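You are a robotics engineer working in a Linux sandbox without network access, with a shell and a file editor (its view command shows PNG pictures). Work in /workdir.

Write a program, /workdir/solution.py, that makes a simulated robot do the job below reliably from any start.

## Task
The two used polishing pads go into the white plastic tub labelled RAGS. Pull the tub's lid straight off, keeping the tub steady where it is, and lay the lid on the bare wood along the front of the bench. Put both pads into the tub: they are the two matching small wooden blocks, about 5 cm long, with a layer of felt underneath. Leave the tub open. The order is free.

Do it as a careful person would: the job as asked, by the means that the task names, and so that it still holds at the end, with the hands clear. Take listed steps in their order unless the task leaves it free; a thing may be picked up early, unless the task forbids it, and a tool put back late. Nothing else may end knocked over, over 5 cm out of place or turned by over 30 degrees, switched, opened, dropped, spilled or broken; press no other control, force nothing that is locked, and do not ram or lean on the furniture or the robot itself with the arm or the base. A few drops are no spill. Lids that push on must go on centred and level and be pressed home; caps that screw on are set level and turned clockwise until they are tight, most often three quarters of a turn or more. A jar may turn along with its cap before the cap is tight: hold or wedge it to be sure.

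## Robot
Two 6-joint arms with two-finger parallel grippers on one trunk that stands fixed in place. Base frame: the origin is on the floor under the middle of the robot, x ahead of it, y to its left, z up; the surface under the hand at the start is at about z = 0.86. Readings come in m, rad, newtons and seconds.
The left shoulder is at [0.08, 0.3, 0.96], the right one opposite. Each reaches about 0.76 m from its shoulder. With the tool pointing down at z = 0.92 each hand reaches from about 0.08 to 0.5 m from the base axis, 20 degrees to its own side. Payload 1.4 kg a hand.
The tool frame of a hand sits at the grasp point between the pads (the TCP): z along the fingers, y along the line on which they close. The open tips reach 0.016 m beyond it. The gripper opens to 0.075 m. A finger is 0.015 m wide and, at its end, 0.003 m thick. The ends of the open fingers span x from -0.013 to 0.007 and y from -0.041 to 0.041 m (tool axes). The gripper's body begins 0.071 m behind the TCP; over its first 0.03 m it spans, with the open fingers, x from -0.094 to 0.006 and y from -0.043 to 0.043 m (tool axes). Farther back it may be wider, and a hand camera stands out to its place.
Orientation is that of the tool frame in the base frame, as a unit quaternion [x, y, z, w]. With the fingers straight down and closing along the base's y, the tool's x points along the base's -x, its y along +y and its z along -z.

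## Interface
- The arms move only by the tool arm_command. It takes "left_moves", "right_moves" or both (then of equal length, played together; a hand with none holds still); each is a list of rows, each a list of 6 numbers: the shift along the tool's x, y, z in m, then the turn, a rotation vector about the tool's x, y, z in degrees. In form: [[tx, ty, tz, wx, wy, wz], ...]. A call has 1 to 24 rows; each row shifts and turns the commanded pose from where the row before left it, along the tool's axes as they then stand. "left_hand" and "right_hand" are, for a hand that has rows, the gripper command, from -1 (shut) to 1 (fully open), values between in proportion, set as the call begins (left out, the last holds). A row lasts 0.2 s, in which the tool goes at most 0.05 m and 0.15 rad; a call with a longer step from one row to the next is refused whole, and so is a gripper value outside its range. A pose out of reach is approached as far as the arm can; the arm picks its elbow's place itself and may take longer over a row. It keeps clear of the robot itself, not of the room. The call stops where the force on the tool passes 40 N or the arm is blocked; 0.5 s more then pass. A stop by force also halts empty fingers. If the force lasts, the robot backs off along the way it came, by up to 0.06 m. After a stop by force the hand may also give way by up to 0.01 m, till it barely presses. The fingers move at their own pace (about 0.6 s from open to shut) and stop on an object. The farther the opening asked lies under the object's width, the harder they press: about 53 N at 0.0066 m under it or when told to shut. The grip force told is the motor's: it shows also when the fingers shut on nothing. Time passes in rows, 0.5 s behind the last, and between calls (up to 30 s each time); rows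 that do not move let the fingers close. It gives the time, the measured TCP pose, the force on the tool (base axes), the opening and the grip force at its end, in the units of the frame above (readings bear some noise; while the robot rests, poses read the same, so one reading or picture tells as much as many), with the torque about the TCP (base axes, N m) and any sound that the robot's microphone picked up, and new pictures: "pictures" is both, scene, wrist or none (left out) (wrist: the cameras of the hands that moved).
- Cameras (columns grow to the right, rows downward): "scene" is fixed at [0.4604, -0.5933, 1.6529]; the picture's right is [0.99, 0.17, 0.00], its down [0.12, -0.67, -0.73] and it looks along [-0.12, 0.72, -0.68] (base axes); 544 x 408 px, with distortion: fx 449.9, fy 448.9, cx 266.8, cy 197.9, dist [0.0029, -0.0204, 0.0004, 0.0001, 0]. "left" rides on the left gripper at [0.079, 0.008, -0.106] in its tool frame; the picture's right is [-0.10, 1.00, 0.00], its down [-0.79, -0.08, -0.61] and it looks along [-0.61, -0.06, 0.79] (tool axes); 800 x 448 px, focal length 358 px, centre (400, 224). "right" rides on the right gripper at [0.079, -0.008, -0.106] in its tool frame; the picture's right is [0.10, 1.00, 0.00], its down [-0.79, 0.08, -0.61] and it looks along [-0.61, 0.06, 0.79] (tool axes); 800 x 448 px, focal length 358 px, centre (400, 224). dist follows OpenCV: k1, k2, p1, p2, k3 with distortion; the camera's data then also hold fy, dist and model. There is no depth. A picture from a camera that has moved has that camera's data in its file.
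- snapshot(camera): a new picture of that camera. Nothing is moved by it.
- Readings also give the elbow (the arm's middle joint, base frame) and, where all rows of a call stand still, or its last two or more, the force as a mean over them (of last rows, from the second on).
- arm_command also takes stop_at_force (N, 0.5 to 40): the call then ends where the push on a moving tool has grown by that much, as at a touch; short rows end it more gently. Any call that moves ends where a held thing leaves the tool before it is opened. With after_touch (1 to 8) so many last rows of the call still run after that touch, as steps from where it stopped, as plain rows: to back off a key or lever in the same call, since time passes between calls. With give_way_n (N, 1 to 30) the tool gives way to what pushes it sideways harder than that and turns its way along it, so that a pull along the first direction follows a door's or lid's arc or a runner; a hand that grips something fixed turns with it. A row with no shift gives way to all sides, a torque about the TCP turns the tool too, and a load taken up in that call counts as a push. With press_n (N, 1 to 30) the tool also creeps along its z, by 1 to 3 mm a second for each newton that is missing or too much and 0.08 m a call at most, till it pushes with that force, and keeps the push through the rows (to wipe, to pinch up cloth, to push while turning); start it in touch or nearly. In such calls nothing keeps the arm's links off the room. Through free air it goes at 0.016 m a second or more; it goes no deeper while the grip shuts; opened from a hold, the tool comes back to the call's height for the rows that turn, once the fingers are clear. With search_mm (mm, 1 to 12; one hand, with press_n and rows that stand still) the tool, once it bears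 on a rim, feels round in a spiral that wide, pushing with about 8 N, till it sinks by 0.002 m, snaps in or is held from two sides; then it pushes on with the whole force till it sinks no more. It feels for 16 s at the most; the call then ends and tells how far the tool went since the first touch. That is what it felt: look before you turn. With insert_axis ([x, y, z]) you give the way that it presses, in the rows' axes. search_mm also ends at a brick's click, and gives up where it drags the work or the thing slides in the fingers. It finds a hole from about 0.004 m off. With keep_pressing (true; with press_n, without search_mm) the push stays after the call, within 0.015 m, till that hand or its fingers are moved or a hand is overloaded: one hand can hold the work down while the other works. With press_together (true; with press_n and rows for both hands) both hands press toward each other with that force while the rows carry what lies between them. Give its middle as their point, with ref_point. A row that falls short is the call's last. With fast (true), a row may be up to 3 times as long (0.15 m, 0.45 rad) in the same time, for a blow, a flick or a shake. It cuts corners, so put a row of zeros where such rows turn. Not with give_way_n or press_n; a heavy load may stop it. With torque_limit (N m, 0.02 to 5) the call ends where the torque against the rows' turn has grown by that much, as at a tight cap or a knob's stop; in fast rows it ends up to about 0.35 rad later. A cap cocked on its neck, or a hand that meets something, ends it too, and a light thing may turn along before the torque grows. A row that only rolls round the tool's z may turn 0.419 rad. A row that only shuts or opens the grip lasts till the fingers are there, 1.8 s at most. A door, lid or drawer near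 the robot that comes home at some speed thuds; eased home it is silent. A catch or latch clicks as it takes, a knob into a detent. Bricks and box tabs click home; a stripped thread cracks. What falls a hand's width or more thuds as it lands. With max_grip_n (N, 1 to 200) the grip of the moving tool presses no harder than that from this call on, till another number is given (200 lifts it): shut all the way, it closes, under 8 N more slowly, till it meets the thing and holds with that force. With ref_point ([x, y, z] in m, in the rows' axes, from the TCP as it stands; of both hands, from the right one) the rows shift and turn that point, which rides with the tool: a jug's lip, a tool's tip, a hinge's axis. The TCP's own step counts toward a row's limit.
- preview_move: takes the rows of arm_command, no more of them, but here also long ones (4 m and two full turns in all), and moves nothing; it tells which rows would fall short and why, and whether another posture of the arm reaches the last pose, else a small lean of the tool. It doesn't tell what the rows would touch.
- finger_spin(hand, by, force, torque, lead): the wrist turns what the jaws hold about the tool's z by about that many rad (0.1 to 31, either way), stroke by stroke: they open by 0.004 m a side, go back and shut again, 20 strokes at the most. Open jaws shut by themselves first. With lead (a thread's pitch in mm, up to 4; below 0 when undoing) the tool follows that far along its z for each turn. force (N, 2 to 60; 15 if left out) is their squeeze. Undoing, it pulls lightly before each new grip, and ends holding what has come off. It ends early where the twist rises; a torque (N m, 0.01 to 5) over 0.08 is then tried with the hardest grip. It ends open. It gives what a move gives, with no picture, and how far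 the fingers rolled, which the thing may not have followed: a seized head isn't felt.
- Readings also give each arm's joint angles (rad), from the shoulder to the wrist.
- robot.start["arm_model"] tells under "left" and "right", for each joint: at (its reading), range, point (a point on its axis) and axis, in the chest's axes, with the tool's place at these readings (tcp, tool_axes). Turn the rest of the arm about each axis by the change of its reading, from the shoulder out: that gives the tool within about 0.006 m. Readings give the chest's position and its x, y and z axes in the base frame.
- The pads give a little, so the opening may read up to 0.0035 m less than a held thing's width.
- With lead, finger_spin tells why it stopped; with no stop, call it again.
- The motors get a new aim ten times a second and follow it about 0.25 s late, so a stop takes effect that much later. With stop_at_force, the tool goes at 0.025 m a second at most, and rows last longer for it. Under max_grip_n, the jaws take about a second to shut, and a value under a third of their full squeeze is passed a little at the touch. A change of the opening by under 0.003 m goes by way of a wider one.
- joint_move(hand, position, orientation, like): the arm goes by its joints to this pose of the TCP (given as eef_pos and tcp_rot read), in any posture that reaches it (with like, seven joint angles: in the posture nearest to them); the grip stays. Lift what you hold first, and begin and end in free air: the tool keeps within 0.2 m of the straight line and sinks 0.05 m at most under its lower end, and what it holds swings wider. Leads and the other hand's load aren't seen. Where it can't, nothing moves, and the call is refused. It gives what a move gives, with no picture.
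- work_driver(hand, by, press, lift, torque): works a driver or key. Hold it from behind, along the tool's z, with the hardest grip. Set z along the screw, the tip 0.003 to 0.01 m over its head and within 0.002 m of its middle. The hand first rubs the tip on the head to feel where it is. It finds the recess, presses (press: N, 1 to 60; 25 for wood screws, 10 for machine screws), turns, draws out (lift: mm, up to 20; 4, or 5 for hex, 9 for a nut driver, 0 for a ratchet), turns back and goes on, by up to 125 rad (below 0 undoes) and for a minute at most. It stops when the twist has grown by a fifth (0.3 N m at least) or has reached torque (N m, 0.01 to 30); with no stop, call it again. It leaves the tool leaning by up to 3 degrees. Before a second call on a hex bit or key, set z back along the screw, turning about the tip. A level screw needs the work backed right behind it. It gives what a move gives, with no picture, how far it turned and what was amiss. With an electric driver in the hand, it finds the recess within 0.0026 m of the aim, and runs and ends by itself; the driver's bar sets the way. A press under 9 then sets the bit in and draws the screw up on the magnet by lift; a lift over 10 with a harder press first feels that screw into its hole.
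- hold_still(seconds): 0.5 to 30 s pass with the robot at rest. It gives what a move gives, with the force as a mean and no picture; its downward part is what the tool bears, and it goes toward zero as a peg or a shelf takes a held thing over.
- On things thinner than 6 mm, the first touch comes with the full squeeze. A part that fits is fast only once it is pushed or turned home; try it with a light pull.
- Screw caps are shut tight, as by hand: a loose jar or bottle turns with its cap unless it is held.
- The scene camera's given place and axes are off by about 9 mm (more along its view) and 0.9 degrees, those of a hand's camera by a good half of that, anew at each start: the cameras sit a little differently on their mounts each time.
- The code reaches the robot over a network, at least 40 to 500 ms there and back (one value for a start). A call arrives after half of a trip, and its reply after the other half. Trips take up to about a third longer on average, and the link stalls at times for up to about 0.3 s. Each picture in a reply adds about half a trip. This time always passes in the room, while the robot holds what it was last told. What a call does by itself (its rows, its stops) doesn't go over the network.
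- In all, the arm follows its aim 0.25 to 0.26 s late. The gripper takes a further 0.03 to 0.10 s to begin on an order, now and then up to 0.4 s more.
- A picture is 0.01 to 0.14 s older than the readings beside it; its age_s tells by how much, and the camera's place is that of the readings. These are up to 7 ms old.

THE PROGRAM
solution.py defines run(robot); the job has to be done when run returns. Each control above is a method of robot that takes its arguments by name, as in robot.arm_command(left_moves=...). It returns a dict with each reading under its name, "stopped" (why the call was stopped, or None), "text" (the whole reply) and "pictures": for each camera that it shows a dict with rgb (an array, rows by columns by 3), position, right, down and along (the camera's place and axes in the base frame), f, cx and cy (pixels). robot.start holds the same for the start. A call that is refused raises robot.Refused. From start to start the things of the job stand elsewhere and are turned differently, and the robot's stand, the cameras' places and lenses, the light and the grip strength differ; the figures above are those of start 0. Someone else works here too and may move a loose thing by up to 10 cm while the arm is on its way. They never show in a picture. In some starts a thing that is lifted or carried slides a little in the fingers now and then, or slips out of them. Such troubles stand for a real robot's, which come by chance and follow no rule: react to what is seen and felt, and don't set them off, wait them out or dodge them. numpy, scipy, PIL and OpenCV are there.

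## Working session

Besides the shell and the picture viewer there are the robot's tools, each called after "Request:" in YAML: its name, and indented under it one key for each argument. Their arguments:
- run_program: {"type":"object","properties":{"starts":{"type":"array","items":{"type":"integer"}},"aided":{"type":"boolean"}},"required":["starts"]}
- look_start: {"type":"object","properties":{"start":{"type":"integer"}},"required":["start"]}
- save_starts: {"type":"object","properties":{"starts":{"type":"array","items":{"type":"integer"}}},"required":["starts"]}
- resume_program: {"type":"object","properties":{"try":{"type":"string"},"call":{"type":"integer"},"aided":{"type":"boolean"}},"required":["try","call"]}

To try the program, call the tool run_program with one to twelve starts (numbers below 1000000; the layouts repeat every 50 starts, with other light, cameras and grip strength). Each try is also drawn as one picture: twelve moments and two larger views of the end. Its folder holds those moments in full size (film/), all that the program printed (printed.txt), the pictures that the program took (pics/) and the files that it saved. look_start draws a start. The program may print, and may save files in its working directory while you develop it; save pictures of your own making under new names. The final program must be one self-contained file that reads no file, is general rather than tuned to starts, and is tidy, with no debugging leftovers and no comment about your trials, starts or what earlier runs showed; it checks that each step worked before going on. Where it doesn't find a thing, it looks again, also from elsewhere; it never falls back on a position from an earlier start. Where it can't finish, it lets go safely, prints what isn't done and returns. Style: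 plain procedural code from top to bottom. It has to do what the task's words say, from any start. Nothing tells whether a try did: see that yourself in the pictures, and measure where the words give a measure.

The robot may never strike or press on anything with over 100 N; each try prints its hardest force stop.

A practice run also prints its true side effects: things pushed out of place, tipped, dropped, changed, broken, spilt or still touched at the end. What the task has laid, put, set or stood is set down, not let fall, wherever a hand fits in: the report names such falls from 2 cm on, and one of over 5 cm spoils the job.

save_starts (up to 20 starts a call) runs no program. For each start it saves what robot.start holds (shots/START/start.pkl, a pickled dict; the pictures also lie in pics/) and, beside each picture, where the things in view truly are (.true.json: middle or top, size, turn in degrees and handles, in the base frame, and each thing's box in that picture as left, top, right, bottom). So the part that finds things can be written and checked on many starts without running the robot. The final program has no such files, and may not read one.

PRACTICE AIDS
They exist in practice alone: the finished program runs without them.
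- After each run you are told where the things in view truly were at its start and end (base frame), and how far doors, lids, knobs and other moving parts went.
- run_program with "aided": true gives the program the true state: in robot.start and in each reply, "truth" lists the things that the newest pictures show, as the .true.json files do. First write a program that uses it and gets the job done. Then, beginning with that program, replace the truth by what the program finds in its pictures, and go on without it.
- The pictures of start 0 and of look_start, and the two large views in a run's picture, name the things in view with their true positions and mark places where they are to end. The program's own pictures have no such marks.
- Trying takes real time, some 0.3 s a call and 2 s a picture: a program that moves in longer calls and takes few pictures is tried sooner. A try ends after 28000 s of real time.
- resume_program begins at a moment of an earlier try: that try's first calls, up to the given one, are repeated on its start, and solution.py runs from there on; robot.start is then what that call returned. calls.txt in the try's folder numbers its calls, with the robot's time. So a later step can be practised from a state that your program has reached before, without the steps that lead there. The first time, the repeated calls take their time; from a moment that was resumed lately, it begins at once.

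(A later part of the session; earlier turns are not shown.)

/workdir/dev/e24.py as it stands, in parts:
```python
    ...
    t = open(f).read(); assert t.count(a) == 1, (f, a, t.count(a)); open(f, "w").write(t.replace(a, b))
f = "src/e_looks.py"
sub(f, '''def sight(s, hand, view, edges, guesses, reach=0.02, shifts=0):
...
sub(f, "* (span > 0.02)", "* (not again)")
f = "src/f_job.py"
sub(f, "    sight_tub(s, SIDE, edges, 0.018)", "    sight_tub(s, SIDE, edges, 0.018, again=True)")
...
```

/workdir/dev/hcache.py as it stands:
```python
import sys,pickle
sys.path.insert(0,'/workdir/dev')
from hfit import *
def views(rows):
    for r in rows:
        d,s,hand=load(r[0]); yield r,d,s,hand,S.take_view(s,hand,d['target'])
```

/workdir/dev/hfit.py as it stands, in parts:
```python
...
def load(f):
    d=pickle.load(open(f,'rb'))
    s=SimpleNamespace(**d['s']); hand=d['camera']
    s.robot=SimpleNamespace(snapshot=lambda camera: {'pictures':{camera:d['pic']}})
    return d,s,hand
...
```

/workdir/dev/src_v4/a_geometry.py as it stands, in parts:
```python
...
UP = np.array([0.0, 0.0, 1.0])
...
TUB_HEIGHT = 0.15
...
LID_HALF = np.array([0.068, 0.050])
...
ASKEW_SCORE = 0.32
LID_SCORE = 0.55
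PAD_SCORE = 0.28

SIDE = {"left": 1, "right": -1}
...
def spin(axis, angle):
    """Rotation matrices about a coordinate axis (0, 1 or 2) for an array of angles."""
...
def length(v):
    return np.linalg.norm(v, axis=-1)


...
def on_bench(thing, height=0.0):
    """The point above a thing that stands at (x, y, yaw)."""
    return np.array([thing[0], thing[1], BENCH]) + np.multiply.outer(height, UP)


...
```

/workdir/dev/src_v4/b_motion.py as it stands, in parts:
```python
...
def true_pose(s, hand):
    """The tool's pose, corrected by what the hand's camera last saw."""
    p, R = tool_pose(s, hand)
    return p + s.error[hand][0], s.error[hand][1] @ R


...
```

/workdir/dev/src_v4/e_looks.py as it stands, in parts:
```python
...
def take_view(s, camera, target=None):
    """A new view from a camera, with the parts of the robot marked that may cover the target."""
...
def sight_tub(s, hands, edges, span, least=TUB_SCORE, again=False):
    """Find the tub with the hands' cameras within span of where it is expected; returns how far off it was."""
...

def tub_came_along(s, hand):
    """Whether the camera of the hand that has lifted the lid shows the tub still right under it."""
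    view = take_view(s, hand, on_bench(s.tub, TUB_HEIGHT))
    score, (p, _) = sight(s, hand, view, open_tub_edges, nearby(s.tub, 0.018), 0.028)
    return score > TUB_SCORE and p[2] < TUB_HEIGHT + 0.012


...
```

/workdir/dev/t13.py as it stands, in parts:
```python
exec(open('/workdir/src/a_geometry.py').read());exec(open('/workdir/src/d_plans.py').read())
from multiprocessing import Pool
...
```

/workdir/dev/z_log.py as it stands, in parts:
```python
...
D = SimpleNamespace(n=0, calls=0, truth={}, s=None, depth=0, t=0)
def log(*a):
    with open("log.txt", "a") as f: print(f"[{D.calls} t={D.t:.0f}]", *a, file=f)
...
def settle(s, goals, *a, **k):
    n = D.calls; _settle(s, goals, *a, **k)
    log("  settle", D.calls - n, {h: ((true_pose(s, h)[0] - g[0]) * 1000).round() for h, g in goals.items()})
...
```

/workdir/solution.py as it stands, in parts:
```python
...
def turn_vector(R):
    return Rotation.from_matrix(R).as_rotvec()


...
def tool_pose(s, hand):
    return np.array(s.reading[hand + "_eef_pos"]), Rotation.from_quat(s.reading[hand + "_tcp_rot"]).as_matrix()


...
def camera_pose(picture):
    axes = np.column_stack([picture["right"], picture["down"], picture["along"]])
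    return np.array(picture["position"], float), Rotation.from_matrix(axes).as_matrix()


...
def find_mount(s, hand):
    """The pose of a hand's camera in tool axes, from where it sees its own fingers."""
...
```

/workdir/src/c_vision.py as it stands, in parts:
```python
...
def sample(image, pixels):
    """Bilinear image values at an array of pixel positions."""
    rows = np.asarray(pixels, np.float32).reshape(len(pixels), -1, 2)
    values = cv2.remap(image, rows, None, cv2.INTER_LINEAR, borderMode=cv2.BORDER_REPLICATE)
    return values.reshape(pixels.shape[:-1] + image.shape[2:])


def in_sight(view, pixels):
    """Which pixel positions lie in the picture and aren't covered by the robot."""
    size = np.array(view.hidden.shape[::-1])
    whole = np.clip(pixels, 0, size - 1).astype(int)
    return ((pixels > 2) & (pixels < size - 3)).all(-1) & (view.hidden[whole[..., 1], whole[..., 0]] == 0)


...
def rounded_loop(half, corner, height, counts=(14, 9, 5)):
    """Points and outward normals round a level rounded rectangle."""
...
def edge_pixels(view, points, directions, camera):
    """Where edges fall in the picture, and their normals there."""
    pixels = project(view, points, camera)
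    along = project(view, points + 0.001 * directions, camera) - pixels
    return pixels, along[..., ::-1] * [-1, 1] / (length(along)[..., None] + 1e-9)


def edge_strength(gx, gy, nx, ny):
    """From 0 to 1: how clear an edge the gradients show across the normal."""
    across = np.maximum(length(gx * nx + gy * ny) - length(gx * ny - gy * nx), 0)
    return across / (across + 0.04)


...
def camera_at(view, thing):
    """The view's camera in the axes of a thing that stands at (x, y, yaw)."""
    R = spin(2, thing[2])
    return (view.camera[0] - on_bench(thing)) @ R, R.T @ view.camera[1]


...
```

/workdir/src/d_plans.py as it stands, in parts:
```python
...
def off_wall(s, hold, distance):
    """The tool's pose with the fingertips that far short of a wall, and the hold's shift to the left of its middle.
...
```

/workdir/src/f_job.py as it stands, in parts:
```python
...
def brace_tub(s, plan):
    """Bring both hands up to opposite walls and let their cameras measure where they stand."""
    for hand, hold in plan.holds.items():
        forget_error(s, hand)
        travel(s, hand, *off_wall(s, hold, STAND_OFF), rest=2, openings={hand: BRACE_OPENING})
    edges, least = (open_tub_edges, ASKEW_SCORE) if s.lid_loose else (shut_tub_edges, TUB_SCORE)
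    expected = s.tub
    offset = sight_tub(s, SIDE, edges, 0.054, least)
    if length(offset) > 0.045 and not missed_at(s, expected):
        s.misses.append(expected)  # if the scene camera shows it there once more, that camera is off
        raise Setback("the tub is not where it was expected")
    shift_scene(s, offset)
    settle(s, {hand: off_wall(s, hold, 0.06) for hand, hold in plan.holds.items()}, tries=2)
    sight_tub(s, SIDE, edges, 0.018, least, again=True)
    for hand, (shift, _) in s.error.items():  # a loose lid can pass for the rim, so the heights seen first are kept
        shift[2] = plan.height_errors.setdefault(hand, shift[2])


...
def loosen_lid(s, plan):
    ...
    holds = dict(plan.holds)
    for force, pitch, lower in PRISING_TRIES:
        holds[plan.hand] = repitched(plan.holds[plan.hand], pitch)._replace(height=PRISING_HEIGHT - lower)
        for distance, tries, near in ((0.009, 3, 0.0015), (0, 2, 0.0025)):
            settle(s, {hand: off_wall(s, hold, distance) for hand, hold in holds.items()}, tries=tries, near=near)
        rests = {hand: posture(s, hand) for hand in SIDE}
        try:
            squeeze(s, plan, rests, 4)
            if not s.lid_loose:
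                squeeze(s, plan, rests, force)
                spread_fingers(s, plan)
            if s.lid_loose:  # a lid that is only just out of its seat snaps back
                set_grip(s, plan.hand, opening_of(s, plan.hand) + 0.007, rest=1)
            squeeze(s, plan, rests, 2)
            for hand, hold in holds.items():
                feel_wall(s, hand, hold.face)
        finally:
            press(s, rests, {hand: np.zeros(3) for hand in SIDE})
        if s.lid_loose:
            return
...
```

View /workdir/dev/h296.png

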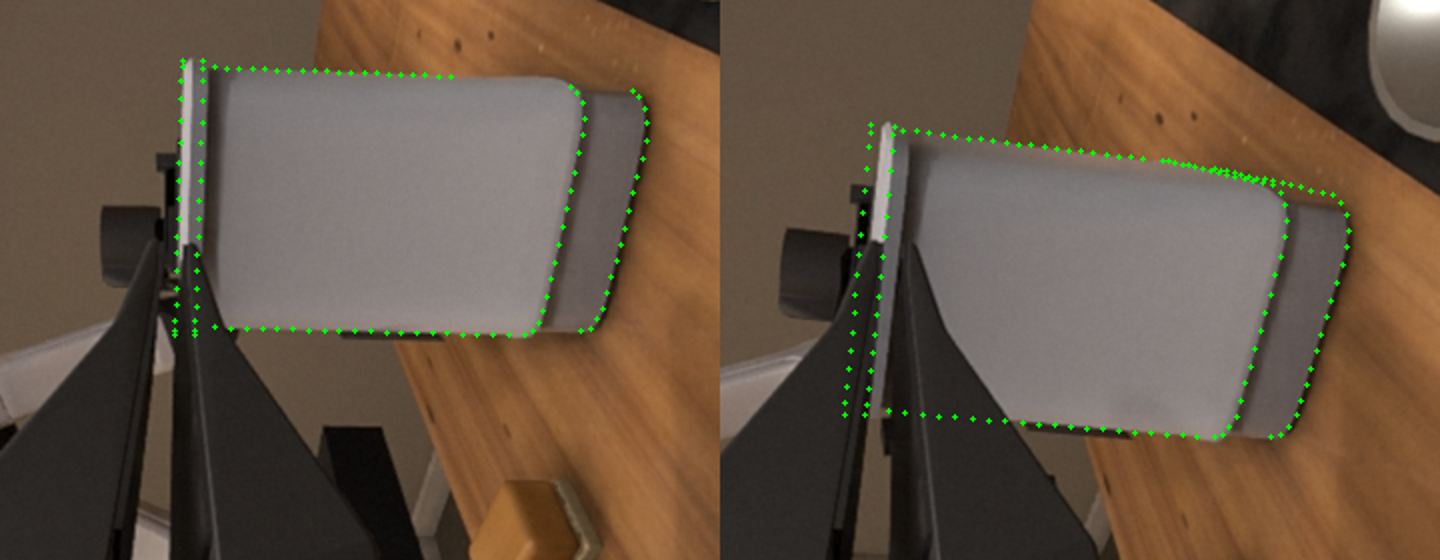

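```bash
cd /workdir && sed -n '/^def forget_error/,/^def park/p' solution.py; sed -n '/^def true_pose/,/^def listen/p' solution.py; cat > dev/h296b.py <<'E'
from hcache import *
import os,json; os.chdir('/workdir')
from PIL import Image
from scipy.spatial.transform import Rotation
def pic(f):
    p=json.load(open(f+'.json')); p['rgb']=np.array(Image.open(f+'.png').convert('RGB')); return p
d,s,hand=load('runs/113_start296/v05.pkl')
print('aided mount',s.mount[hand][0].round(4),S.turn_vector(s.mount[hand][1]).round(3), 'error',s.error[hand][0].round(4))
t0,R0=S.camera_pose(d['pic']); p,R=S.tool_pose(s,hand)
for run in ('112','113'):
    new=pic(f'runs/{run}_start296/pics/000_right')
    t1,R1=S.camera_pose(new); M=R1@R0.T
    s.reading=dict(s.reading); s.reading['right_eef_pos']=t1+M@(p-t0); s.reading['right_tcp_rot']=Rotation.from_matrix(M@R).as_quat(); s.reading['right_gripper_width']=0.0749
    s.robot=SimpleNamespace(start={'pictures':{'right':new}})
    m=S.find_mount(s,hand); print(run,m[0].round(4),S.turn_vector(m[1]).round(3))
E
cd dev; python3 h296b.py; cat ../runs/112_start296/pics/015_right.json; echo; cat ../runs/113_start296/pics/015_right.json
```

```text
def forget_error(s, hand):
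    """Keep only the part of a hand's error that changes little with its posture: its height and its lean."""
    shift, twist = s.error[hand]
    s.error[hand] = np.clip(shift * UP, -0.015, 0.015), turn(np.clip(turn_vector(twist) * [1, 1, 0], -0.1, 0.1))


def park(s, hand):
def true_pose(s, hand):
    """The tool's pose, corrected by what the hand's camera last saw."""
    p, R = tool_pose(s, hand)
    return p + s.error[hand][0], s.error[hand][1] @ R


def as_read(s, hand, p, R):
    """What the readings show when the tool truly is at this pose."""
    return p - s.error[hand][0], s.error[hand][1].T @ R


def aim_at(s, hand, p, R):
    """The pose to command so that the tool truly gets to this one, as nearly as the arm can."""
    return reachable(hand, *as_read(s, hand, p, R))


def listen(s, reply):
aided mount [ 0.0816 -0.0035 -0.1084] [-0.547 -0.477  1.415] error [ 0.    -0.     0.015]
112 [ 0.0815 -0.0033 -0.1082] [-0.547 -0.478  1.416]
113 [ 0.0815 -0.0033 -0.1082] [-0.547 -0.478  1.416]
{"position": [0.7042, -0.1233, 1.0094], "right": [-0.0099, -0.015, -0.9998], "down": [-0.819, -0.5736, 0.0166], "along": [-0.5737, 0.8191, -0.0066], "f": 357.9, "cx": 400.0, "cy": 224.0, "age_s": 0.029}
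{"position": [0.7019, -0.1246, 0.9867], "right": [0.0435, 0.0322, -0.9985], "down": [-0.8146, -0.5774, -0.0541], "along": [-0.5783, 0.8158, 0.0011], "f": 357.9, "cx": 400.0, "cy": 224.0, "age_s": 0.031}
```

```bash
cd /workdir && cp -r src dev/src_v5 && python3 - <<'E'
import re
p='src/e_looks.py'; t=open(p).read()
new='''def sight_brim(s, hand):
    """Correct a hand's height by the lid's brim beside its fingertips: by its lower, chamfered and upper edges."""
    view = take_view(s, hand, on_bench(s.tub, TUB_HEIGHT))
    camera = camera_at(view, s.tub)
    points, normals = rounded_loop(LID_HALF, 0.022, TUB_HEIGHT, (42, 27, 10))
    tool = (true_pose(s, hand)[0] - on_bench(s.tub)) @ spin(2, s.tub[2])
    near = (((camera[0] - points) * normals).sum(1) > 0.3 * length(camera[0] - points)) & (length(points - tool) < 0.07)
    rises = np.arange(-40, 55) * 0.0005
    pixels, across = edge_pixels(view, points[near] + rises[:, None, None] * UP, np.cross(UP, normals[near]), camera)
    seen = in_sight(view, pixels)
    strength = edge_strength(sample(view.gx, pixels), sample(view.gy, pixels), across[..., :1], across[..., 1:])
    support = (strength * seen).sum(1) / (seen.sum(1) + 4)
    votes = (support[:-14] + support[10:-4] + support[14:]) / 3
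    if votes.max() > BRIM_SCORE:
        s.error[hand][0][2] -= rises[votes.argmax()]


def tub_came_along('''
assert t.count('def tub_came_along(')==1
open(p,'w').write(t.replace('def tub_came_along(',new))
p='src/a_geometry.py'; t=open(p).read()
open(p,'w').write(t.replace('LID_SCORE = 0.55\n','LID_SCORE = 0.55\nBRIM_SCORE = 0.5\n'))
p='src/f_job.py'; t=open(p).read()
old='''    sight_tub(s, SIDE, edges, 0.018, least, again=True)
'''
assert t.count(old)==1
t=t.replace(old,old+'''    if not s.lid_loose:
        settle(s, {plan.hand: off_wall(s, plan.holds[plan.hand], 0.016)}, tries=2)
        sight_brim(s, plan.hand)
''')
open(p,'w').write(t)
E
cat dev/z_stop.py; cat >> dev/z_log.py <<'E'
if "sight_brim" in globals():
    _sight_brim = sight_brim
    def sight_brim(s, hand):
        z = s.error[hand][0][2]; _sight_brim(s, hand); log(f"  v{D.n:02d} brim {hand} rise {(z - s.error[hand][0][2]) * 1000:.1f}")
E
cat > dev/z_popstop.py <<'E'


class Done(BaseException): pass
def draw_lid(s, plan): raise Done()
_run2 = run
def run(robot):
    try: _run2(robot)
    except Done: pass
E
dev/build.sh dev/z_log.py dev/z_popstop.py
```

```text
# stops once the lid is laid, or after a few rounds
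_work_on = work_on
def work_on(s):
    D.rounds = getattr(D, "rounds", 0) + 1
    return False if s.lid_off or D.rounds > 3 else _work_on(s)
1752 solution.py
```

Request:
run_program:
  starts: [296,246,226,94,144,21,258,1,215,65,12,9]
  aided: true

```text
start 296: the program ran to its end; ended at 104 s after 58 calls; force stops 0; side effects: rag tub is still touched; picture: runs/120_start296/film.png
truly, at the start (base frame, m): white tub middle [0.558, 0.157, 0.935], turned -74.0 degrees; felt oil pad middle [0.451, 0.056, 0.874], turned 175.0 degrees; felt wax pad middle [0.446, -0.067, 0.874], turned 93.0 degrees; white tub lid middle [0.558, 0.157, 1.014], turned -74.0 degrees; oil dish middle [0.695, 0.38, 0.874], turned -90.0 degrees; bone nut blank middle [0.735, 0.295, 0.866], turned -82.0 degrees; sanding block middle [0.715, 0.47, 0.878], turned -2.0 degrees; steel screw dish middle [0.695, 0.085, 0.872], turned -90.0 degrees; D tuning key middle [0.799, 0.365, 0.905], turned to -0.0 degrees (shut 0.0, open 360.0); guitar bridge middle [0.695, -0.015, 0.869], turned -10.0 degrees; old toothbrush middle [0.765, 0.08, 0.871], turned -88.0 degrees; green buffing compound bar middle [0.753, -0.068, 0.871], turned -84.0 degrees; bass thumbwheel middle [0.811, -0.388, 0.971], turned to 0.0 degrees (shut 0.0, open 360.0)
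truly, at the end (base frame, m): white tub middle [0.563, 0.16, 0.935], turned -73.0 degrees; felt oil pad middle [0.451, 0.056, 0.874], turned 175.0 degrees; felt wax pad middle [0.446, -0.067, 0.874], turned 93.0 degrees; white tub lid middle [0.564, 0.16, 1.015], turned -73.0 degrees; steel screw dish middle [0.695, 0.085, 0.872], turned -90.0 degrees; guitar bridge middle [0.695, -0.015, 0.869], turned -10.0 degrees; old toothbrush middle [0.765, 0.08, 0.871], turned -88.0 degrees; bone nut blank middle [0.735, 0.295, 0.866], turned -82.0 degrees; oil dish middle [0.695, 0.38, 0.874], turned -90.0 degrees; green buffing compound bar middle [0.753, -0.068, 0.871], turned -84.0 degrees; D tuning key middle [0.799, 0.365, 0.905], turned to -0.0 degrees (shut 0.0, open 360.0); cork neck rest middle [0.849, 0.175, 0.905], turned -90.0 degrees; sanding block middle [0.715, 0.47, 0.878], turned -2.0 degrees; gold guitar middle [0.85, -0.101, 0.926], turned -90.0 degrees; fret hammer middle [0.775, 0.575, 0.87], turned 0.0 degrees; spruce test board middle [1.005, 0.13, 0.867], turned -87.0 degrees
truly, parts that move: D tuning key turns from 0 (shut) to 360 (open) degrees: -0 at the start, -0 to -0 on the way, -0 at the end; bass thumbwheel turns from 0 (shut) to 360 (open) degrees: 0 at the start, 0 to 0 on the way, 0 at the end; pickup selector switch turns from -22 (shut) to 22 (open) degrees: -0 at the start, -0 to -0 on the way, -0 at the end; low E tuning key turns from 0 (shut) to 360 (open) degrees: -0 at the start, -0 to -0 on the way, -0 at the end; A tuning key turns from 0 (shut) to 360 (open) degrees: -0 at the start, -0 to -0 on the way, -0 at the end

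start 246: the program ran to its end; ended at 96 s after 50 calls; force stops 0; side effects: rag tub is still touched; picture: runs/120_start246/film.png
truly, at the start (base frame, m): white tub middle [0.558, 0.157, 0.935], turned -74.0 degrees; bench front strip top [0.505, -0.45, 0.86], turned -90.0 degrees; felt oil pad middle [0.451, 0.056, 0.874], turned 175.0 degrees; felt wax pad middle [0.446, -0.067, 0.874], turned 93.0 degrees; white tub lid middle [0.558, 0.157, 1.014], turned -74.0 degrees; pickup screw middle [0.688, 0.085, 0.869], turned -77.0 degrees; sanding block middle [0.715, 0.47, 0.878], turned -2.0 degrees; steel screw dish middle [0.695, 0.085, 0.872], turned -90.0 degrees; pickup screw middle [0.699, 0.082, 0.869], turned -109.0 degrees; pickup selector switch middle [0.75, -0.184, 0.967], turned to -0.0 degrees (shut -22.0, open 22.0); guitar bridge middle [0.695, -0.015, 0.869], turned -10.0 degrees; old toothbrush middle [0.765, 0.08, 0.871], turned -88.0 degrees; green battery middle [0.66, -0.635, 0.887], turned -90.0 degrees; green buffing compound bar middle [0.753, -0.068, 0.871], turned -84.0 degrees; bass thumbwheel middle [0.811, -0.388, 0.971], turned to 0.0 degrees (shut 0.0, open 360.0)
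truly, at the end (base frame, m): white tub middle [0.564, 0.154, 0.935], turned -75.0 degrees; bench front strip top [0.505, -0.45, 0.86], turned -90.0 degrees; felt oil pad middle [0.451, 0.056, 0.874], turned 175.0 degrees; felt wax pad middle [0.446, -0.067, 0.874], turned 93.0 degrees; white tub lid middle [0.564, 0.154, 1.015], turned -75.0 degrees; pickup screw middle [0.688, 0.085, 0.869], turned -77.0 degrees; steel screw dish middle [0.695, 0.085, 0.872], turned -90.0 degrees; pickup screw middle [0.699, 0.082, 0.869], turned -109.0 degrees; guitar bridge middle [0.695, -0.015, 0.869], turned -10.0 degrees; old toothbrush middle [0.765, 0.08, 0.871], turned -88.0 degrees; green buffing compound bar middle [0.753, -0.068, 0.871], turned -84.0 degrees; oil dish middle [0.695, 0.38, 0.874], turned -90.0 degrees; pickup selector switch middle [0.75, -0.184, 0.967], turned to -0.0 degrees (shut -22.0, open 22.0); cork neck rest middle [0.849, 0.175, 0.905], turned -90.0 degrees; gold guitar middle [0.85, -0.101, 0.926], turned -90.0 degrees
truly, parts that move: pickup selector switch turns from -22 (shut) to 22 (open) degrees: -0 at the start, -0 to -0 on the way, -0 at the end; bass thumbwheel turns from 0 (shut) to 360 (open) degrees: 0 at the start, 0 to 0 on the way, 0 at the end

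start 226: the program ran to its end; ended at 87 s after 50 calls; force stops 0; side effects: none; picture: runs/120_start226/film.png
truly, at the start (base frame, m): white tub middle [0.507, 0.127, 0.935], turned -62.0 degrees; felt oil pad middle [0.569, -0.152, 0.874], turned 164.0 degrees; felt wax pad middle [0.433, -0.142, 0.874], turned -105.0 degrees; white tub lid middle [0.507, 0.127, 1.014], turned -62.0 degrees; second new fret middle [0.701, 0.565, 0.894], slid to 0.0 (shut 0.0, open 0.002); practice fingerboard middle [0.745, 0.565, 0.875], turned -90.0 degrees; fret hammer middle [0.775, 0.475, 0.87], turned 0.0 degrees
truly, at the end (base frame, m): white tub middle [0.51, 0.128, 0.935], turned -63.0 degrees; felt oil pad middle [0.569, -0.152, 0.874], turned 164.0 degrees; white tub lid middle [0.51, 0.128, 1.015], turned -63.0 degrees; oil dish middle [0.695, 0.28, 0.874], turned -90.0 degrees; bone nut blank middle [0.735, 0.195, 0.866], turned -82.0 degrees; sanding block middle [0.715, 0.37, 0.878], turned -2.0 degrees; low E tuning key middle [0.799, 0.195, 0.922], turned to -0.0 degrees (shut 0.0, open 360.0); green buffing compound bar middle [0.753, -0.168, 0.871], turned -84.0 degrees; A tuning key middle [0.799, 0.23, 0.914], turned to -0.0 degrees (shut 0.0, open 360.0)
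truly, parts that move: second new fret slides from 0 (shut) to 2 (open) mm: 0 at the start, 0 to 0 on the way, 0 at the end; pickup selector switch turns from -22 (shut) to 22 (open) degrees: -0 at the start, -0 to -0 on the way, -0 at the end; low E tuning key turns from 0 (shut) to 360 (open) degrees: -0 at the start, -0 to -0 on the way, -0 at the end; A tuning key turns from 0 (shut) to 360 (open) degrees: -0 at the start, -0 to -0 on the way, -0 at the end; D tuning key turns from 0 (shut) to 360 (open) degrees: -0 at the start, -0 to -0 on the way, -0 at the end

start 94: the program ran to its end; ended at 82 s after 45 calls; force stops 0; side effects: none; picture: runs/120_start94/film.png
truly, at the start (base frame, m): white tub middle [0.535, 0.038, 0.935], turned -137.0 degrees; bench front strip top [0.505, -0.7, 0.86], turned -90.0 degrees; felt oil pad middle [0.497, -0.323, 0.874], turned -109.0 degrees; felt wax pad middle [0.408, -0.097, 0.874], turned -25.0 degrees; guitar bridge middle [0.695, -0.265, 0.869], turned -10.0 degrees; white tub lid middle [0.535, 0.038, 1.014], turned -137.0 degrees; steel screw dish middle [0.695, -0.165, 0.872], turned -90.0 degrees; green buffing compound bar middle [0.753, -0.318, 0.871], turned -84.0 degrees; pickup selector switch middle [0.75, -0.434, 0.967], turned to -0.0 degrees (shut -22.0, open 22.0); old toothbrush middle [0.765, -0.17, 0.871], turned -88.0 degrees; bone nut blank middle [0.735, 0.045, 0.866], turned -82.0 degrees
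truly, at the end (base frame, m): white tub middle [0.538, 0.036, 0.935], turned -138.0 degrees; bench front strip top [0.505, -0.7, 0.86], turned -90.0 degrees; felt wax pad middle [0.408, -0.097, 0.874], turned -25.0 degrees; white tub lid middle [0.538, 0.035, 1.015], turned -135.0 degrees; bone nut blank middle [0.735, 0.045, 0.866], turned -82.0 degrees; oil dish middle [0.695, 0.13, 0.874], turned -90.0 degrees; low E tuning key middle [0.799, 0.045, 0.922], turned to -0.0 degrees (shut 0.0, open 360.0); steel screw dish middle [0.695, -0.165, 0.872], turned -90.0 degrees; A tuning key middle [0.799, 0.08, 0.914], turned to -0.0 degrees (shut 0.0, open 360.0); D tuning key middle [0.799, 0.115, 0.905], turned to -0.0 degrees (shut 0.0, open 360.0); old toothbrush middle [0.765, -0.17, 0.871], turned -88.0 degrees; sanding block middle [0.715, 0.22, 0.878], turned -2.0 degrees; cork neck rest middle [0.849, -0.075, 0.905], turned -90.0 degrees; guitar bridge middle [0.695, -0.265, 0.869], turned -10.0 degrees; green buffing compound bar middle [0.753, -0.318, 0.871], turned -84.0 degrees; fret hammer middle [0.775, 0.325, 0.87], turned 0.0 degrees
truly, parts that move: pickup selector switch turns from -22 (shut) to 22 (open) degrees: -0 at the start, -0 to -0 on the way, -0 at the end; first new fret slides from 0 (shut) to 2 (open) mm: 0 at the start, 0 to 0 on the way, 0 at the end; A tuning key turns from 0 (shut) to 360 (open) degrees: -0 at the start, -0 to -0 on the way, -0 at the end; low E tuning key turns from 0 (shut) to 360 (open) degrees: -0 at the start, -0 to -0 on the way, -0 at the end; second new fret slides from 0 (shut) to 2 (open) mm: 0 at the start, 0 to 0 on the way, 0 at the end; third new fret slides from 0 (shut) to 2 (open) mm: 0 at the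 start, 0 to 0 on the way, 0 at the end; D tuning key turns from 0 (shut) to 360 (open) degrees: -0 at the start, -0 to -0 on the way, -0 at the end

start 144: the program ran to its end; ended at 66 s after 33 calls; force stops 0; side effects: none; picture: runs/120_start144/film.png
truly, at the start (base frame, m): white tub middle [0.535, 0.038, 0.935], turned -137.0 degrees; bench front strip top [0.505, -0.7, 0.86], turned -90.0 degrees; felt oil pad middle [0.497, -0.323, 0.874], turned -109.0 degrees; felt wax pad middle [0.408, -0.097, 0.874], turned -25.0 degrees; guitar bridge middle [0.695, -0.265, 0.869], turned -10.0 degrees; pickup screw middle [0.688, -0.165, 0.869], turned -77.0 degrees; white tub lid middle [0.535, 0.038, 1.014], turned -137.0 degrees; steel screw dish middle [0.695, -0.165, 0.872], turned -90.0 degrees; pickup screw middle [0.699, -0.168, 0.869], turned -109.0 degrees; oil dish middle [0.695, 0.13, 0.874], turned -90.0 degrees; green buffing compound bar middle [0.753, -0.318, 0.871], turned -84.0 degrees; old toothbrush middle [0.765, -0.17, 0.871], turned -88.0 degrees
truly, at the end (base frame, m): white tub middle [0.538, 0.034, 0.935], turned -141.0 degrees; bench front strip top [0.505, -0.7, 0.86], turned -90.0 degrees; felt oil pad middle [0.497, -0.323, 0.874], turned -109.0 degrees; felt wax pad middle [0.408, -0.097, 0.874], turned -25.0 degrees; white tub lid middle [0.538, 0.034, 1.015], turned -141.0 degrees; bone nut blank middle [0.735, 0.045, 0.866], turned -82.0 degrees; oil dish middle [0.695, 0.13, 0.874], turned -90.0 degrees; pickup screw middle [0.688, -0.165, 0.869], turned -77.0 degrees; steel screw dish middle [0.695, -0.165, 0.872], turned -90.0 degrees; pickup screw middle [0.699, -0.168, 0.869],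 turned -109.0 degrees; A tuning key middle [0.799, 0.08, 0.914], turned to -0.0 degrees (shut 0.0, open 360.0); D tuning key middle [0.799, 0.115, 0.905], turned to -0.0 degrees (shut 0.0, open 360.0); old toothbrush middle [0.765, -0.17, 0.871], turned -88.0 degrees; sanding block middle [0.715, 0.22, 0.878], turned -2.0 degrees; cork neck rest middle [0.849, -0.075, 0.905], turned -90.0 degrees; guitar bridge middle [0.695, -0.265, 0.869], turned -10.0 degrees
truly, parts that move: first new fret slides from 0 (shut) to 2 (open) mm: 0 at the start, 0 to 0 on the way, 0 at the end; second new fret slides from 0 (shut) to 2 (open) mm: 0 at the start, 0 to 0 on the way, 0 at the end; third new fret slides from 0 (shut) to 2 (open) mm: 0 at the start, 0 to 0 on the way, 0 at the end; pickup selector switch turns from -22 (shut) to 22 (open) degrees: -0 at the start, -0 to -0 on the way, -0 at the end; A tuning key turns from 0 (shut) to 360 (open) degrees: -0 at the start, -0 to -0 on the way, -0 at the end; D tuning key turns from 0 (shut) to 360 (open) degrees: -0 at the start, -0 to -0 on the way, -0 at the end; low E tuning key turns from 0 (shut) to 360 (open) degrees: -0 at the start, -0 to -0 on the way, -0 at the end

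start 21: the program ran to its end; ended at 99 s after 55 calls; force stops 0; side effects: none; picture: runs/120_start21/film.png
truly, at the start (base frame, m): white tub middle [0.487, -0.035, 0.935], turned -140.0 degrees; felt oil pad middle [0.472, -0.2, 0.874], turned -175.0 degrees; felt wax pad middle [0.537, -0.166, 0.874], turned 92.0 degrees; guitar bridge middle [0.645, -0.265, 0.869], turned -10.0 degrees; steel screw dish middle [0.645, -0.165, 0.872], turned -90.0 degrees; white tub lid middle [0.487, -0.035, 1.014], turned -140.0 degrees
truly, at the end (base frame, m): white tub middle [0.485, -0.033, 0.935], turned -144.0 degrees; felt wax pad middle [0.537, -0.166, 0.874], turned 92.0 degrees; white tub lid middle [0.485, -0.033, 1.015], turned -143.0 degrees; pickup screw middle [0.638, -0.165, 0.869], turned -77.0 degrees; steel screw dish middle [0.645, -0.165, 0.872], turned -90.0 degrees; pickup screw middle [0.649, -0.168, 0.869], turned -109.0 degrees; bone nut blank middle [0.685, 0.045, 0.866], turned -82.0 degrees; old toothbrush middle [0.715, -0.17, 0.871], turned -88.0 degrees; guitar bridge middle [0.645, -0.265, 0.869], turned -10.0 degrees; oil dish middle [0.645, 0.13, 0.874], turned -90.0 degrees; low E tuning key middle [0.749, 0.045, 0.922], turned to -0.0 degrees (shut 0.0, open 360.0); A tuning key middle [0.749, 0.08, 0.914], turned to -0.0 degrees (shut 0.0, open 360.0); cork neck rest middle [0.799, -0.075, 0.905], turned -90.0 degrees; D tuning key middle [0.749, 0.115, 0.905], turned to -0.0 degrees (shut 0.0, open 360.0); stain cup middle [0.945, 0.015, 0.884], turned -90.0 degrees; spruce test board middle [0.955, -0.12, 0.867], turned -87.0 degrees
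truly, parts that move: first new fret slides from 0 (shut) to 2 (open) mm: 0 at the start, 0 to 0 on the way, 0 at the end; second new fret slides from 0 (shut) to 2 (open) mm: 0 at the start, 0 to 0 on the way, 0 at the end; pickup selector switch turns from -22 (shut) to 22 (open) degrees: -0 at the start, -0 to -0 on the way, -0 at the end; low E tuning key turns from 0 (shut) to 360 (open) degrees: -0 at the start, -0 to -0 on the way, -0 at the end; A tuning key turns from 0 (shut) to 360 (open) degrees: -0 at the start, -0 to -0 on the way, -0 at the end; D tuning key turns from 0 (shut) to 360 (open) degrees: -0 at the start, -0 to -0 on the way, -0 at the end

start 258: the program ran to its end; ended at 89 s after 47 calls; force stops 0; side effects: none; picture: runs/120_start258/film.png
truly, at the start (base frame, m): white tub middle [0.539, 0.138, 0.935], turned -141.0 degrees; bench front strip top [0.505, -0.6, 0.86], turned -90.0 degrees; felt oil pad middle [0.551, -0.169, 0.874], turned -137.0 degrees; felt wax pad middle [0.477, -0.147, 0.874], turned 161.0 degrees; white tub lid middle [0.539, 0.138, 1.014], turned -141.0 degrees; oil dish middle [0.695, 0.23, 0.874], turned -90.0 degrees; sanding block middle [0.715, 0.32, 0.878], turned -2.0 degrees; guitar bridge middle [0.695, -0.165, 0.869], turned -10.0 degrees; green buffing compound bar middle [0.753, -0.218, 0.871], turned -84.0 degrees; bone nut blank middle [0.735, 0.145, 0.866], turned -82.0 degrees; steel screw dish middle [0.695, -0.065, 0.872], turned -90.0 degrees; D tuning key middle [0.799, 0.215, 0.905], turned to -0.0 degrees (shut 0.0, open 360.0); fret hammer middle [0.775, 0.425, 0.87], turned 0.0 degrees; A tuning key middle [0.799, 0.18, 0.914], turned to -0.0 degrees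 (shut 0.0, open 360.0); low E tuning key middle [0.799, 0.145, 0.922], turned to -0.0 degrees (shut 0.0, open 360.0); old toothbrush middle [0.765, -0.07, 0.871], turned -88.0 degrees
truly, at the end (base frame, m): white tub middle [0.543, 0.136, 0.935], turned -139.0 degrees; bench front strip top [0.505, -0.6, 0.86], turned -90.0 degrees; felt oil pad middle [0.551, -0.169, 0.874], turned -137.0 degrees; felt wax pad middle [0.477, -0.147, 0.874], turned 161.0 degrees; white tub lid middle [0.544, 0.136, 1.015], turned -138.0 degrees; bone nut blank middle [0.735, 0.145, 0.866], turned -82.0 degrees; oil dish middle [0.695, 0.23, 0.874], turned -90.0 degrees; low E tuning key middle [0.799, 0.145, 0.922], turned to -0.0 degrees (shut 0.0, open 360.0); steel screw dish middle [0.695, -0.065, 0.872], turned -90.0 degrees; A tuning key middle [0.799, 0.18, 0.914], turned to -0.0 degrees (shut 0.0, open 360.0); D tuning key middle [0.799, 0.215, 0.905], turned to -0.0 degrees (shut 0.0, open 360.0); old toothbrush middle [0.765, -0.07, 0.871], turned -88.0 degrees; sanding block middle [0.715, 0.32, 0.878], turned -2.0 degrees; cork neck rest middle [0.849, 0.025, 0.905], turned -90.0 degrees; fret hammer middle [0.775, 0.425, 0.87], turned 0.0 degrees; stain cup middle [0.995, 0.115, 0.884], turned -90.0 degrees
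truly, parts that move: D tuning key turns from 0 (shut) to 360 (open) degrees: -0 at the start, -0 to -0 on the way, -0 at the end; A tuning key turns from 0 (shut) to 360 (open) degrees: -0 at the start, -0 to -0 on the way, -0 at the end; low E tuning key turns from 0 (shut) to 360 (open) degrees: -0 at the start, -0 to -0 on the way, -0 at the end; first new fret slides from 0 (shut) to 2 (open) mm: 0 at the start, 0 to 0 on the way, 0 at the end; second new fret slides from 0 (shut) to 2 (open) mm: 0 at the start, 0 to 0 on the way, 0 at the end

start 1: the program ran to its end; ended at 92 s after 46 calls; force stops 0; side effects: rag tub is still touched; picture: runs/120_start1/film.png
truly, at the start (base frame, m): white tub middle [0.504, 0.07, 0.935], turned -154.0 degrees; felt oil pad middle [0.55, -0.181, 0.874], turned -114.0 degrees; felt wax pad middle [0.471, -0.132, 0.874], turned 111.0 degrees; white tub lid middle [0.504, 0.07, 1.014], turned -154.0 degrees; oil dish middle [0.695, 0.23, 0.874], turned -90.0 degrees; sanding block middle [0.715, 0.32, 0.878], turned -2.0 degrees; guitar bridge middle [0.695, -0.165, 0.869], turned -10.0 degrees; pickup selector switch middle [0.75, -0.334, 0.967], turned to -0.0 degrees (shut -22.0, open 22.0); green buffing compound bar middle [0.753, -0.218, 0.871], turned -84.0 degrees; bone nut blank middle [0.735, 0.145, 0.866], turned -82.0 degrees; steel screw dish middle [0.695, -0.065, 0.872], turned -90.0 degrees; practice fingerboard middle [0.745, 0.515, 0.875], turned -90.0 degrees; D tuning key middle [0.799, 0.215, 0.905], turned to -0.0 degrees (shut 0.0, open 360.0); A tuning key middle [0.799, 0.18, 0.914], turned to -0.0 degrees (shut 0.0, open 360.0); low E tuning key middle [0.799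, 0.145, 0.922], turned to -0.0 degrees (shut 0.0, open 360.0); old toothbrush middle [0.765, -0.07, 0.871], turned -88.0 degrees
truly, at the end (base frame, m): white tub middle [0.507, 0.068, 0.935], turned -152.0 degrees; bench front strip top [0.505, -0.6, 0.86], turned -90.0 degrees; felt oil pad middle [0.55, -0.181, 0.874], turned -114.0 degrees; felt wax pad middle [0.471, -0.132, 0.874], turned 111.0 degrees; white tub lid middle [0.508, 0.068, 1.015], turned -151.0 degrees; steel screw dish middle [0.695, -0.065, 0.872], turned -90.0 degrees; bone nut blank middle [0.735, 0.145, 0.866], turned -82.0 degrees; oil dish middle [0.695, 0.23, 0.874], turned -90.0 degrees; old toothbrush middle [0.765, -0.07, 0.871], turned -88.0 degrees; low E tuning key middle [0.799, 0.145, 0.922], turned to -0.0 degrees (shut 0.0, open 360.0); A tuning key middle [0.799, 0.18, 0.914], turned to -0.0 degrees (shut 0.0, open 360.0); sanding block middle [0.715, 0.32, 0.878], turned -2.0 degrees; cork neck rest middle [0.849, 0.025, 0.905], turned -90.0 degrees; D tuning key middle [0.799, 0.215, 0.905], turned to -0.0 degrees (shut 0.0, open 360.0); green buffing compound bar middle [0.753, -0.218, 0.871], turned -84.0 degrees; pickup selector switch middle [0.75, -0.334, 0.967], turned to -0.0 degrees (shut -22.0, open 22.0)
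truly, parts that move: pickup selector switch turns from -22 (shut) to 22 (open) degrees: -0 at the start, -0 to -0 on the way, -0 at the end; D tuning key turns from 0 (shut) to 360 (open) degrees: -0 at the start, -0 to -0 on the way, -0 at the end; A tuning key turns from 0 (shut) to 360 (open) degrees: -0 at the start, -0 to -0 on the way, -0 at the end; low E tuning key turns from 0 (shut) to 360 (open) degrees: -0 at the start, -0 to -0 on the way, -0 at the end; first new fret slides from 0 (shut) to 2 (open) mm: 0 at the start, 0 to 0 on the way, 0 at the end; second new fret slides from 0 (shut) to 2 (open) mm: 0 at the start, 0 to 0 on the way, 0 at the end; third new fret slides from 0 (shut) to 2 (open) mm: 0 at the start, 0 to 0 on the way, 0 at the end

start 215: the program ran to its end; ended at 85 s after 47 calls; force stops 0; side effects: rag tub is still touched; picture: runs/120_start215/film.png
truly, at the start (base frame, m): white tub middle [0.452, -0.003, 0.935], turned -33.0 degrees; felt oil pad middle [0.422, -0.263, 0.874], turned 90.0 degrees; felt wax pad middle [0.414, -0.135, 0.874], turned 145.0 degrees; sanding block middle [0.665, 0.27, 0.878], turned -2.0 degrees; oil dish middle [0.645, 0.18, 0.874], turned -90.0 degrees; white tub lid middle [0.452, -0.003, 1.014], turned -33.0 degrees; practice fingerboard middle [0.695, 0.465, 0.875], turned -90.0 degrees; bone nut blank middle [0.685, 0.095, 0.866], turned -82.0 degrees; fret hammer middle [0.725, 0.375, 0.87], turned 0.0 degrees; D tuning key middle [0.749, 0.165, 0.905], turned to -0.0 degrees (shut 0.0, open 360.0); pickup screw middle [0.638, -0.115, 0.869], turned -77.0 degrees; steel screw dish middle [0.645, -0.115, 0.872], turned -90.0 degrees; pickup screw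 middle [0.649, -0.118, 0.869], turned -109.0 degrees; A tuning key middle [0.749, 0.13, 0.914], turned to -0.0 degrees (shut 0.0, open 360.0); low E tuning key middle [0.749, 0.095, 0.922], turned to -0.0 degrees (shut 0.0, open 360.0)
truly, at the end (base frame, m): white tub middle [0.453, -0.001, 0.935], turned -34.0 degrees; felt oil pad middle [0.422, -0.263, 0.874], turned 90.0 degrees; felt wax pad middle [0.414, -0.135, 0.874], turned 145.0 degrees; white tub lid middle [0.452, -0.001, 1.015], turned -34.0 degrees; bone nut blank middle [0.685, 0.095, 0.866], turned -82.0 degrees; oil dish middle [0.645, 0.18, 0.874], turned -90.0 degrees; pickup screw middle [0.638, -0.115, 0.869], turned -77.0 degrees; steel screw dish middle [0.645, -0.115, 0.872], turned -90.0 degrees; pickup screw middle [0.649, -0.118, 0.869], turned -109.0 degrees; low E tuning key middle [0.749, 0.095, 0.922], turned to -0.0 degrees (shut 0.0, open 360.0); A tuning key middle [0.749, 0.13, 0.914], turned to -0.0 degrees (shut 0.0, open 360.0); old toothbrush middle [0.715, -0.12, 0.871], turned -88.0 degrees; D tuning key middle [0.749, 0.165, 0.905], turned to -0.0 degrees (shut 0.0, open 360.0); sanding block middle [0.665, 0.27, 0.878], turned -2.0 degrees; cork neck rest middle [0.799, -0.025, 0.905], turned -90.0 degrees; green buffing compound bar middle [0.703, -0.268, 0.871], turned -84.0 degrees
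truly, parts that move: D tuning key turns from 0 (shut) to 360 (open) degrees: -0 at the start, -0 to -0 on the way, -0 at the end; A tuning key turns from 0 (shut) to 360 (open) degrees: -0 at the start, -0 to -0 on the way, -0 at the end; low E tuning key turns from 0 (shut) to 360 (open) degrees: -0 at the start, -0 to -0 on the way, -0 at the end; first new fret slides from 0 (shut) to 2 (open) mm: 0 at the start, 0 to 0 on the way, 0 at the end; second new fret slides from 0 (shut) to 2 (open) mm: 0 at the start, 0 to 0 on the way, 0 at the end; pickup selector switch turns from -22 (shut) to 22 (open) degrees: -0 at the start, -0 to -0 on the way, -0 at the end

start 65: the program ran to its end; ended at 80 s after 44 calls; force stops 0; side effects: rag tub is still touched; picture: runs/120_start65/film.png
truly, at the start (base frame, m): white tub middle [0.452, -0.003, 0.935], turned -33.0 degrees; felt oil pad middle [0.422, -0.263, 0.874], turned 90.0 degrees; felt wax pad middle [0.414, -0.135, 0.874], turned 145.0 degrees; sanding block middle [0.665, 0.27, 0.878], turned -2.0 degrees; oil dish middle [0.645, 0.18, 0.874], turned -90.0 degrees; white tub lid middle [0.452, -0.003, 1.014], turned -33.0 degrees; practice fingerboard middle [0.695, 0.465, 0.875], turned -90.0 degrees; guitar bridge middle [0.645, -0.215, 0.869], turned -10.0 degrees; bone nut blank middle [0.685, 0.095, 0.866], turned -82.0 degrees; fret hammer middle [0.725, 0.375, 0.87], turned 0.0 degrees; D tuning key middle [0.749, 0.165, 0.905], turned to -0.0 degrees (shut 0.0, open 360.0); steel screw dish middle [0.645, -0.115, 0.872], turned -90.0 degrees; A tuning key middle [0.749, 0.13, 0.914], turned to -0.0 degrees (shut 0.0, open 360.0); low E tuning key middle [0.749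, 0.095, 0.922], turned to -0.0 degrees (shut 0.0, open 360.0)
truly, at the end (base frame, m): white tub middle [0.452, -0.002, 0.935], turned -32.0 degrees; felt oil pad middle [0.422, -0.263, 0.874], turned 90.0 degrees; felt wax pad middle [0.414, -0.135, 0.874], turned 145.0 degrees; white tub lid middle [0.453, -0.002, 1.015], turned -32.0 degrees; bone nut blank middle [0.685, 0.095, 0.866], turned -82.0 degrees; oil dish middle [0.645, 0.18, 0.874], turned -90.0 degrees; pickup screw middle [0.638, -0.115, 0.869], turned -77.0 degrees; steel screw dish middle [0.645, -0.115, 0.872], turned -90.0 degrees; pickup screw middle [0.649, -0.118, 0.869], turned -109.0 degrees; low E tuning key middle [0.749, 0.095, 0.922], turned to -0.0 degrees (shut 0.0, open 360.0); A tuning key middle [0.749, 0.13, 0.914], turned to -0.0 degrees (shut 0.0, open 360.0); guitar bridge middle [0.645, -0.215, 0.869], turned -10.0 degrees; old toothbrush middle [0.715, -0.12, 0.871], turned -88.0 degrees; D tuning key middle [0.749, 0.165, 0.905], turned to -0.0 degrees (shut 0.0, open 360.0); sanding block middle [0.665, 0.27, 0.878], turned -2.0 degrees; cork neck rest middle [0.799, -0.025, 0.905], turned -90.0 degrees
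truly, parts that move: D tuning key turns from 0 (shut) to 360 (open) degrees: -0 at the start, -0 to -0 on the way, -0 at the end; A tuning key turns from 0 (shut) to 360 (open) degrees: -0 at the start, -0 to -0 on the way, -0 at the end; low E tuning key turns from 0 (shut) to 360 (open) degrees: -0 at the start, -0 to -0 on the way, -0 at the end; first new fret slides from 0 (shut) to 2 (open) mm: 0 at the start, 0 to 0 on the way, 0 at the end; second new fret slides from 0 (shut) to 2 (open) mm: 0 at the start, 0 to 0 on the way, 0 at the end; pickup selector switch turns from -22 (shut) to 22 (open) degrees: -0 at the start, -0 to -0 on the way, -0 at the end; high E tuning key turns from 0 (shut) to 360 (open) degrees: 0 at the start, 0 to 0 on the way, 0 at the end; B tuning key turns from 0 (shut) to 360 (open) degrees: 0 at the start, 0 to 0 on the way, 0 at the end

start 12: the program ran to its end; ended at 77 s after 34 calls; force stops 0; side effects: rag tub is still touched; picture: runs/120_start12/film.png
truly, at the start (base frame, m): white tub middle [0.546, 0.145, 0.935], turned 150.0 degrees; felt oil pad middle [0.58, -0.135, 0.874], turned 87.0 degrees; felt wax pad middle [0.473, -0.099, 0.874], turned 90.0 degrees; white tub lid middle [0.546, 0.145, 1.014], turned 150.0 degrees; oil dish middle [0.695, 0.23, 0.874], turned -90.0 degrees; sanding block middle [0.715, 0.32, 0.878], turned -2.0 degrees; guitar bridge middle [0.695, -0.165, 0.869], turned -10.0 degrees; bone nut blank middle [0.735, 0.145, 0.866], turned -82.0 degrees; steel screw dish middle [0.695, -0.065, 0.872], turned -90.0 degrees; third new fret middle [0.733, 0.515, 0.894], slid to 0.0 (shut 0.0, open 0.002); practice fingerboard middle [0.745, 0.515, 0.875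], turned -90.0 degrees; D tuning key middle [0.799, 0.215, 0.905], turned to -0.0 degrees (shut 0.0, open 360.0); A tuning key middle [0.799, 0.18, 0.914], turned to -0.0 degrees (shut 0.0, open 360.0); fret hammer middle [0.775, 0.425, 0.87], turned 0.0 degrees; low E tuning key middle [0.799, 0.145, 0.922], turned to -0.0 degrees (shut 0.0, open 360.0); old toothbrush middle [0.765, -0.07, 0.871], turned -88.0 degrees
truly, at the end (base frame, m): white tub middle [0.551, 0.148, 0.935], turned 146.0 degrees; felt oil pad middle [0.58, -0.135, 0.874], turned 87.0 degrees; felt wax pad middle [0.473, -0.099, 0.874], turned 90.0 degrees; white tub lid middle [0.551, 0.148, 1.015], turned 148.0 degrees; oil dish middle [0.695, 0.23, 0.874], turned -90.0 degrees; bone nut blank middle [0.735, 0.145, 0.866], turned -82.0 degrees; sanding block middle [0.715, 0.32, 0.878], turned -2.0 degrees; A tuning key middle [0.799, 0.18, 0.914], turned to -0.0 degrees (shut 0.0, open 360.0); low E tuning key middle [0.799, 0.145, 0.922], turned to -0.0 degrees (shut 0.0, open 360.0); D tuning key middle [0.799, 0.215, 0.905], turned to -0.0 degrees (shut 0.0, open 360.0); steel screw dish middle [0.695, -0.065, 0.872], turned -90.0 degrees; old toothbrush middle [0.765, -0.07, 0.871], turned -88.0 degrees; B tuning key middle [0.899, 0.18, 0.914], turned to 0.0 degrees (shut 0.0, open 360.0); high E tuning key middle [0.899, 0.145, 0.922], turned to 0.0 degrees (shut 0.0, open 360.0); G tuning key middle [0.899, 0.215, 0.906], turned to 0.0 degrees (shut 0.0, open 360.0); cork neck rest middle [0.849, 0.025, 0.905], turned -90.0 degrees
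truly, parts that move: third new fret slides from 0 (shut) to 2 (open) mm: 0 at the start, 0 to 0 on the way, 0 at the end; D tuning key turns from 0 (shut) to 360 (open) degrees: -0 at the start, -0 to -0 on the way, -0 at the end; A tuning key turns from 0 (shut) to 360 (open) degrees: -0 at the start, -0 to -0 on the way, -0 at the end; low E tuning key turns from 0 (shut) to 360 (open) degrees: -0 at the start, -0 to -0 on the way, -0 at the end; first new fret slides from 0 (shut) to 2 (open) mm: 0 at the start, 0 to 0 on the way, 0 at the end; second new fret slides from 0 (shut) to 2 (open) mm: 0 at the start, 0 to 0 on the way, 0 at the end; B tuning key turns from 0 (shut) to 360 (open) degrees: 0 at the start, 0 to 0 on the way, 0 at the end; G tuning key turns from 0 (shut) to 360 (open) degrees: 0 at the start, 0 to 0 on the way, 0 at the end

start 9: the program ran to its end; ended at 63 s after 32 calls; force stops 0; side effects: none; picture: runs/120_start9/film.png
truly, at the start (base frame, m): white tub middle [0.539, 0.089, 0.935], turned 58.0 degrees; felt oil pad middle [0.578, -0.123, 0.874], turned -178.0 degrees; felt wax pad middle [0.42, -0.066, 0.874], turned -54.0 degrees; white tub lid middle [0.539, 0.089, 1.014], turned 58.0 degrees; first new fret middle [0.667, 0.415, 0.894], slid to 0.0 (shut 0.0, open 0.002); guitar bridge middle [0.695, -0.265, 0.869], turned -10.0 degrees; second new fret middle [0.701, 0.415, 0.894], slid to 0.0 (shut 0.0, open 0.002); steel screw dish middle [0.695, -0.165, 0.872], turned -90.0 degrees; sanding block middle [0.715, 0.22, 0.878], turned -2.0 degrees; oil dish middle [0.695, 0.13, 0.874], turned -90.0 degrees; green buffing compound bar middle [0.753, -0.318, 0.871], turned -84.0 degrees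; third new fret middle [0.733, 0.415, 0.894], slid to 0.0 (shut 0.0, open 0.002); practice fingerboard middle [0.745, 0.415, 0.875], turned -90.0 degrees; old toothbrush middle [0.765, -0.17, 0.871], turned -88.0 degrees; fret hammer middle [0.775, 0.325, 0.87], turned 0.0 degrees; bone nut blank middle [0.735, 0.045, 0.866], turned -82.0 degrees
truly, at the end (base frame, m): white tub middle [0.54, 0.091, 0.935], turned 58.0 degrees; felt oil pad middle [0.578, -0.123, 0.874], turned -178.0 degrees; felt wax pad middle [0.42, -0.066, 0.874], turned -54.0 degrees; white tub lid middle [0.54, 0.091, 1.015], turned 58.0 degrees; oil dish middle [0.695, 0.13, 0.874], turned -90.0 degrees; sanding block middle [0.715, 0.22, 0.878], turned -2.0 degrees; bone nut blank middle [0.735, 0.045, 0.866], turned -82.0 degrees; D tuning key middle [0.799, 0.115, 0.905], turned to -0.0 degrees (shut 0.0, open 360.0); A tuning key middle [0.799, 0.08, 0.914], turned to -0.0 degrees (shut 0.0, open 360.0); low E tuning key middle [0.799, 0.045, 0.922], turned to -0.0 degrees (shut 0.0, open 360.0); steel screw dish middle [0.695, -0.165, 0.872], turned -90.0 degrees; fret hammer middle [0.775, 0.325, 0.87], turned 0.0 degrees; practice fingerboard middle [0.745, 0.415, 0.875], turned -90.0 degrees; old toothbrush middle [0.765, -0.17, 0.871], turned -88.0 degrees; guitar bridge middle [0.695, -0.265, 0.869], turned -10.0 degrees; cork neck rest middle [0.849, -0.075, 0.905], turned -90.0 degrees
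truly, parts that move: first new fret slides from 0 (shut) to 2 (open) mm: 0 at the start, 0 to 0 on the way, 0 at the end; second new fret slides from 0 (shut) to 2 (open) mm: 0 at the start, 0 to 0 on the way, 0 at the end; third new fret slides from 0 (shut) to 2 (open) mm: 0 at the start, 0 to 0 on the way, 0 at the end; low E tuning key turns from 0 (shut) to 360 (open) degrees: -0 at the start, -0 to -0 on the way, -0 at the end; A tuning key turns from 0 (shut) to 360 (open) degrees: -0 at the start, -0 to -0 on the way, -0 at the end; D tuning key turns from 0 (shut) to 360 (open) degrees: -0 at the start, -0 to -0 on the way, -0 at the end
```

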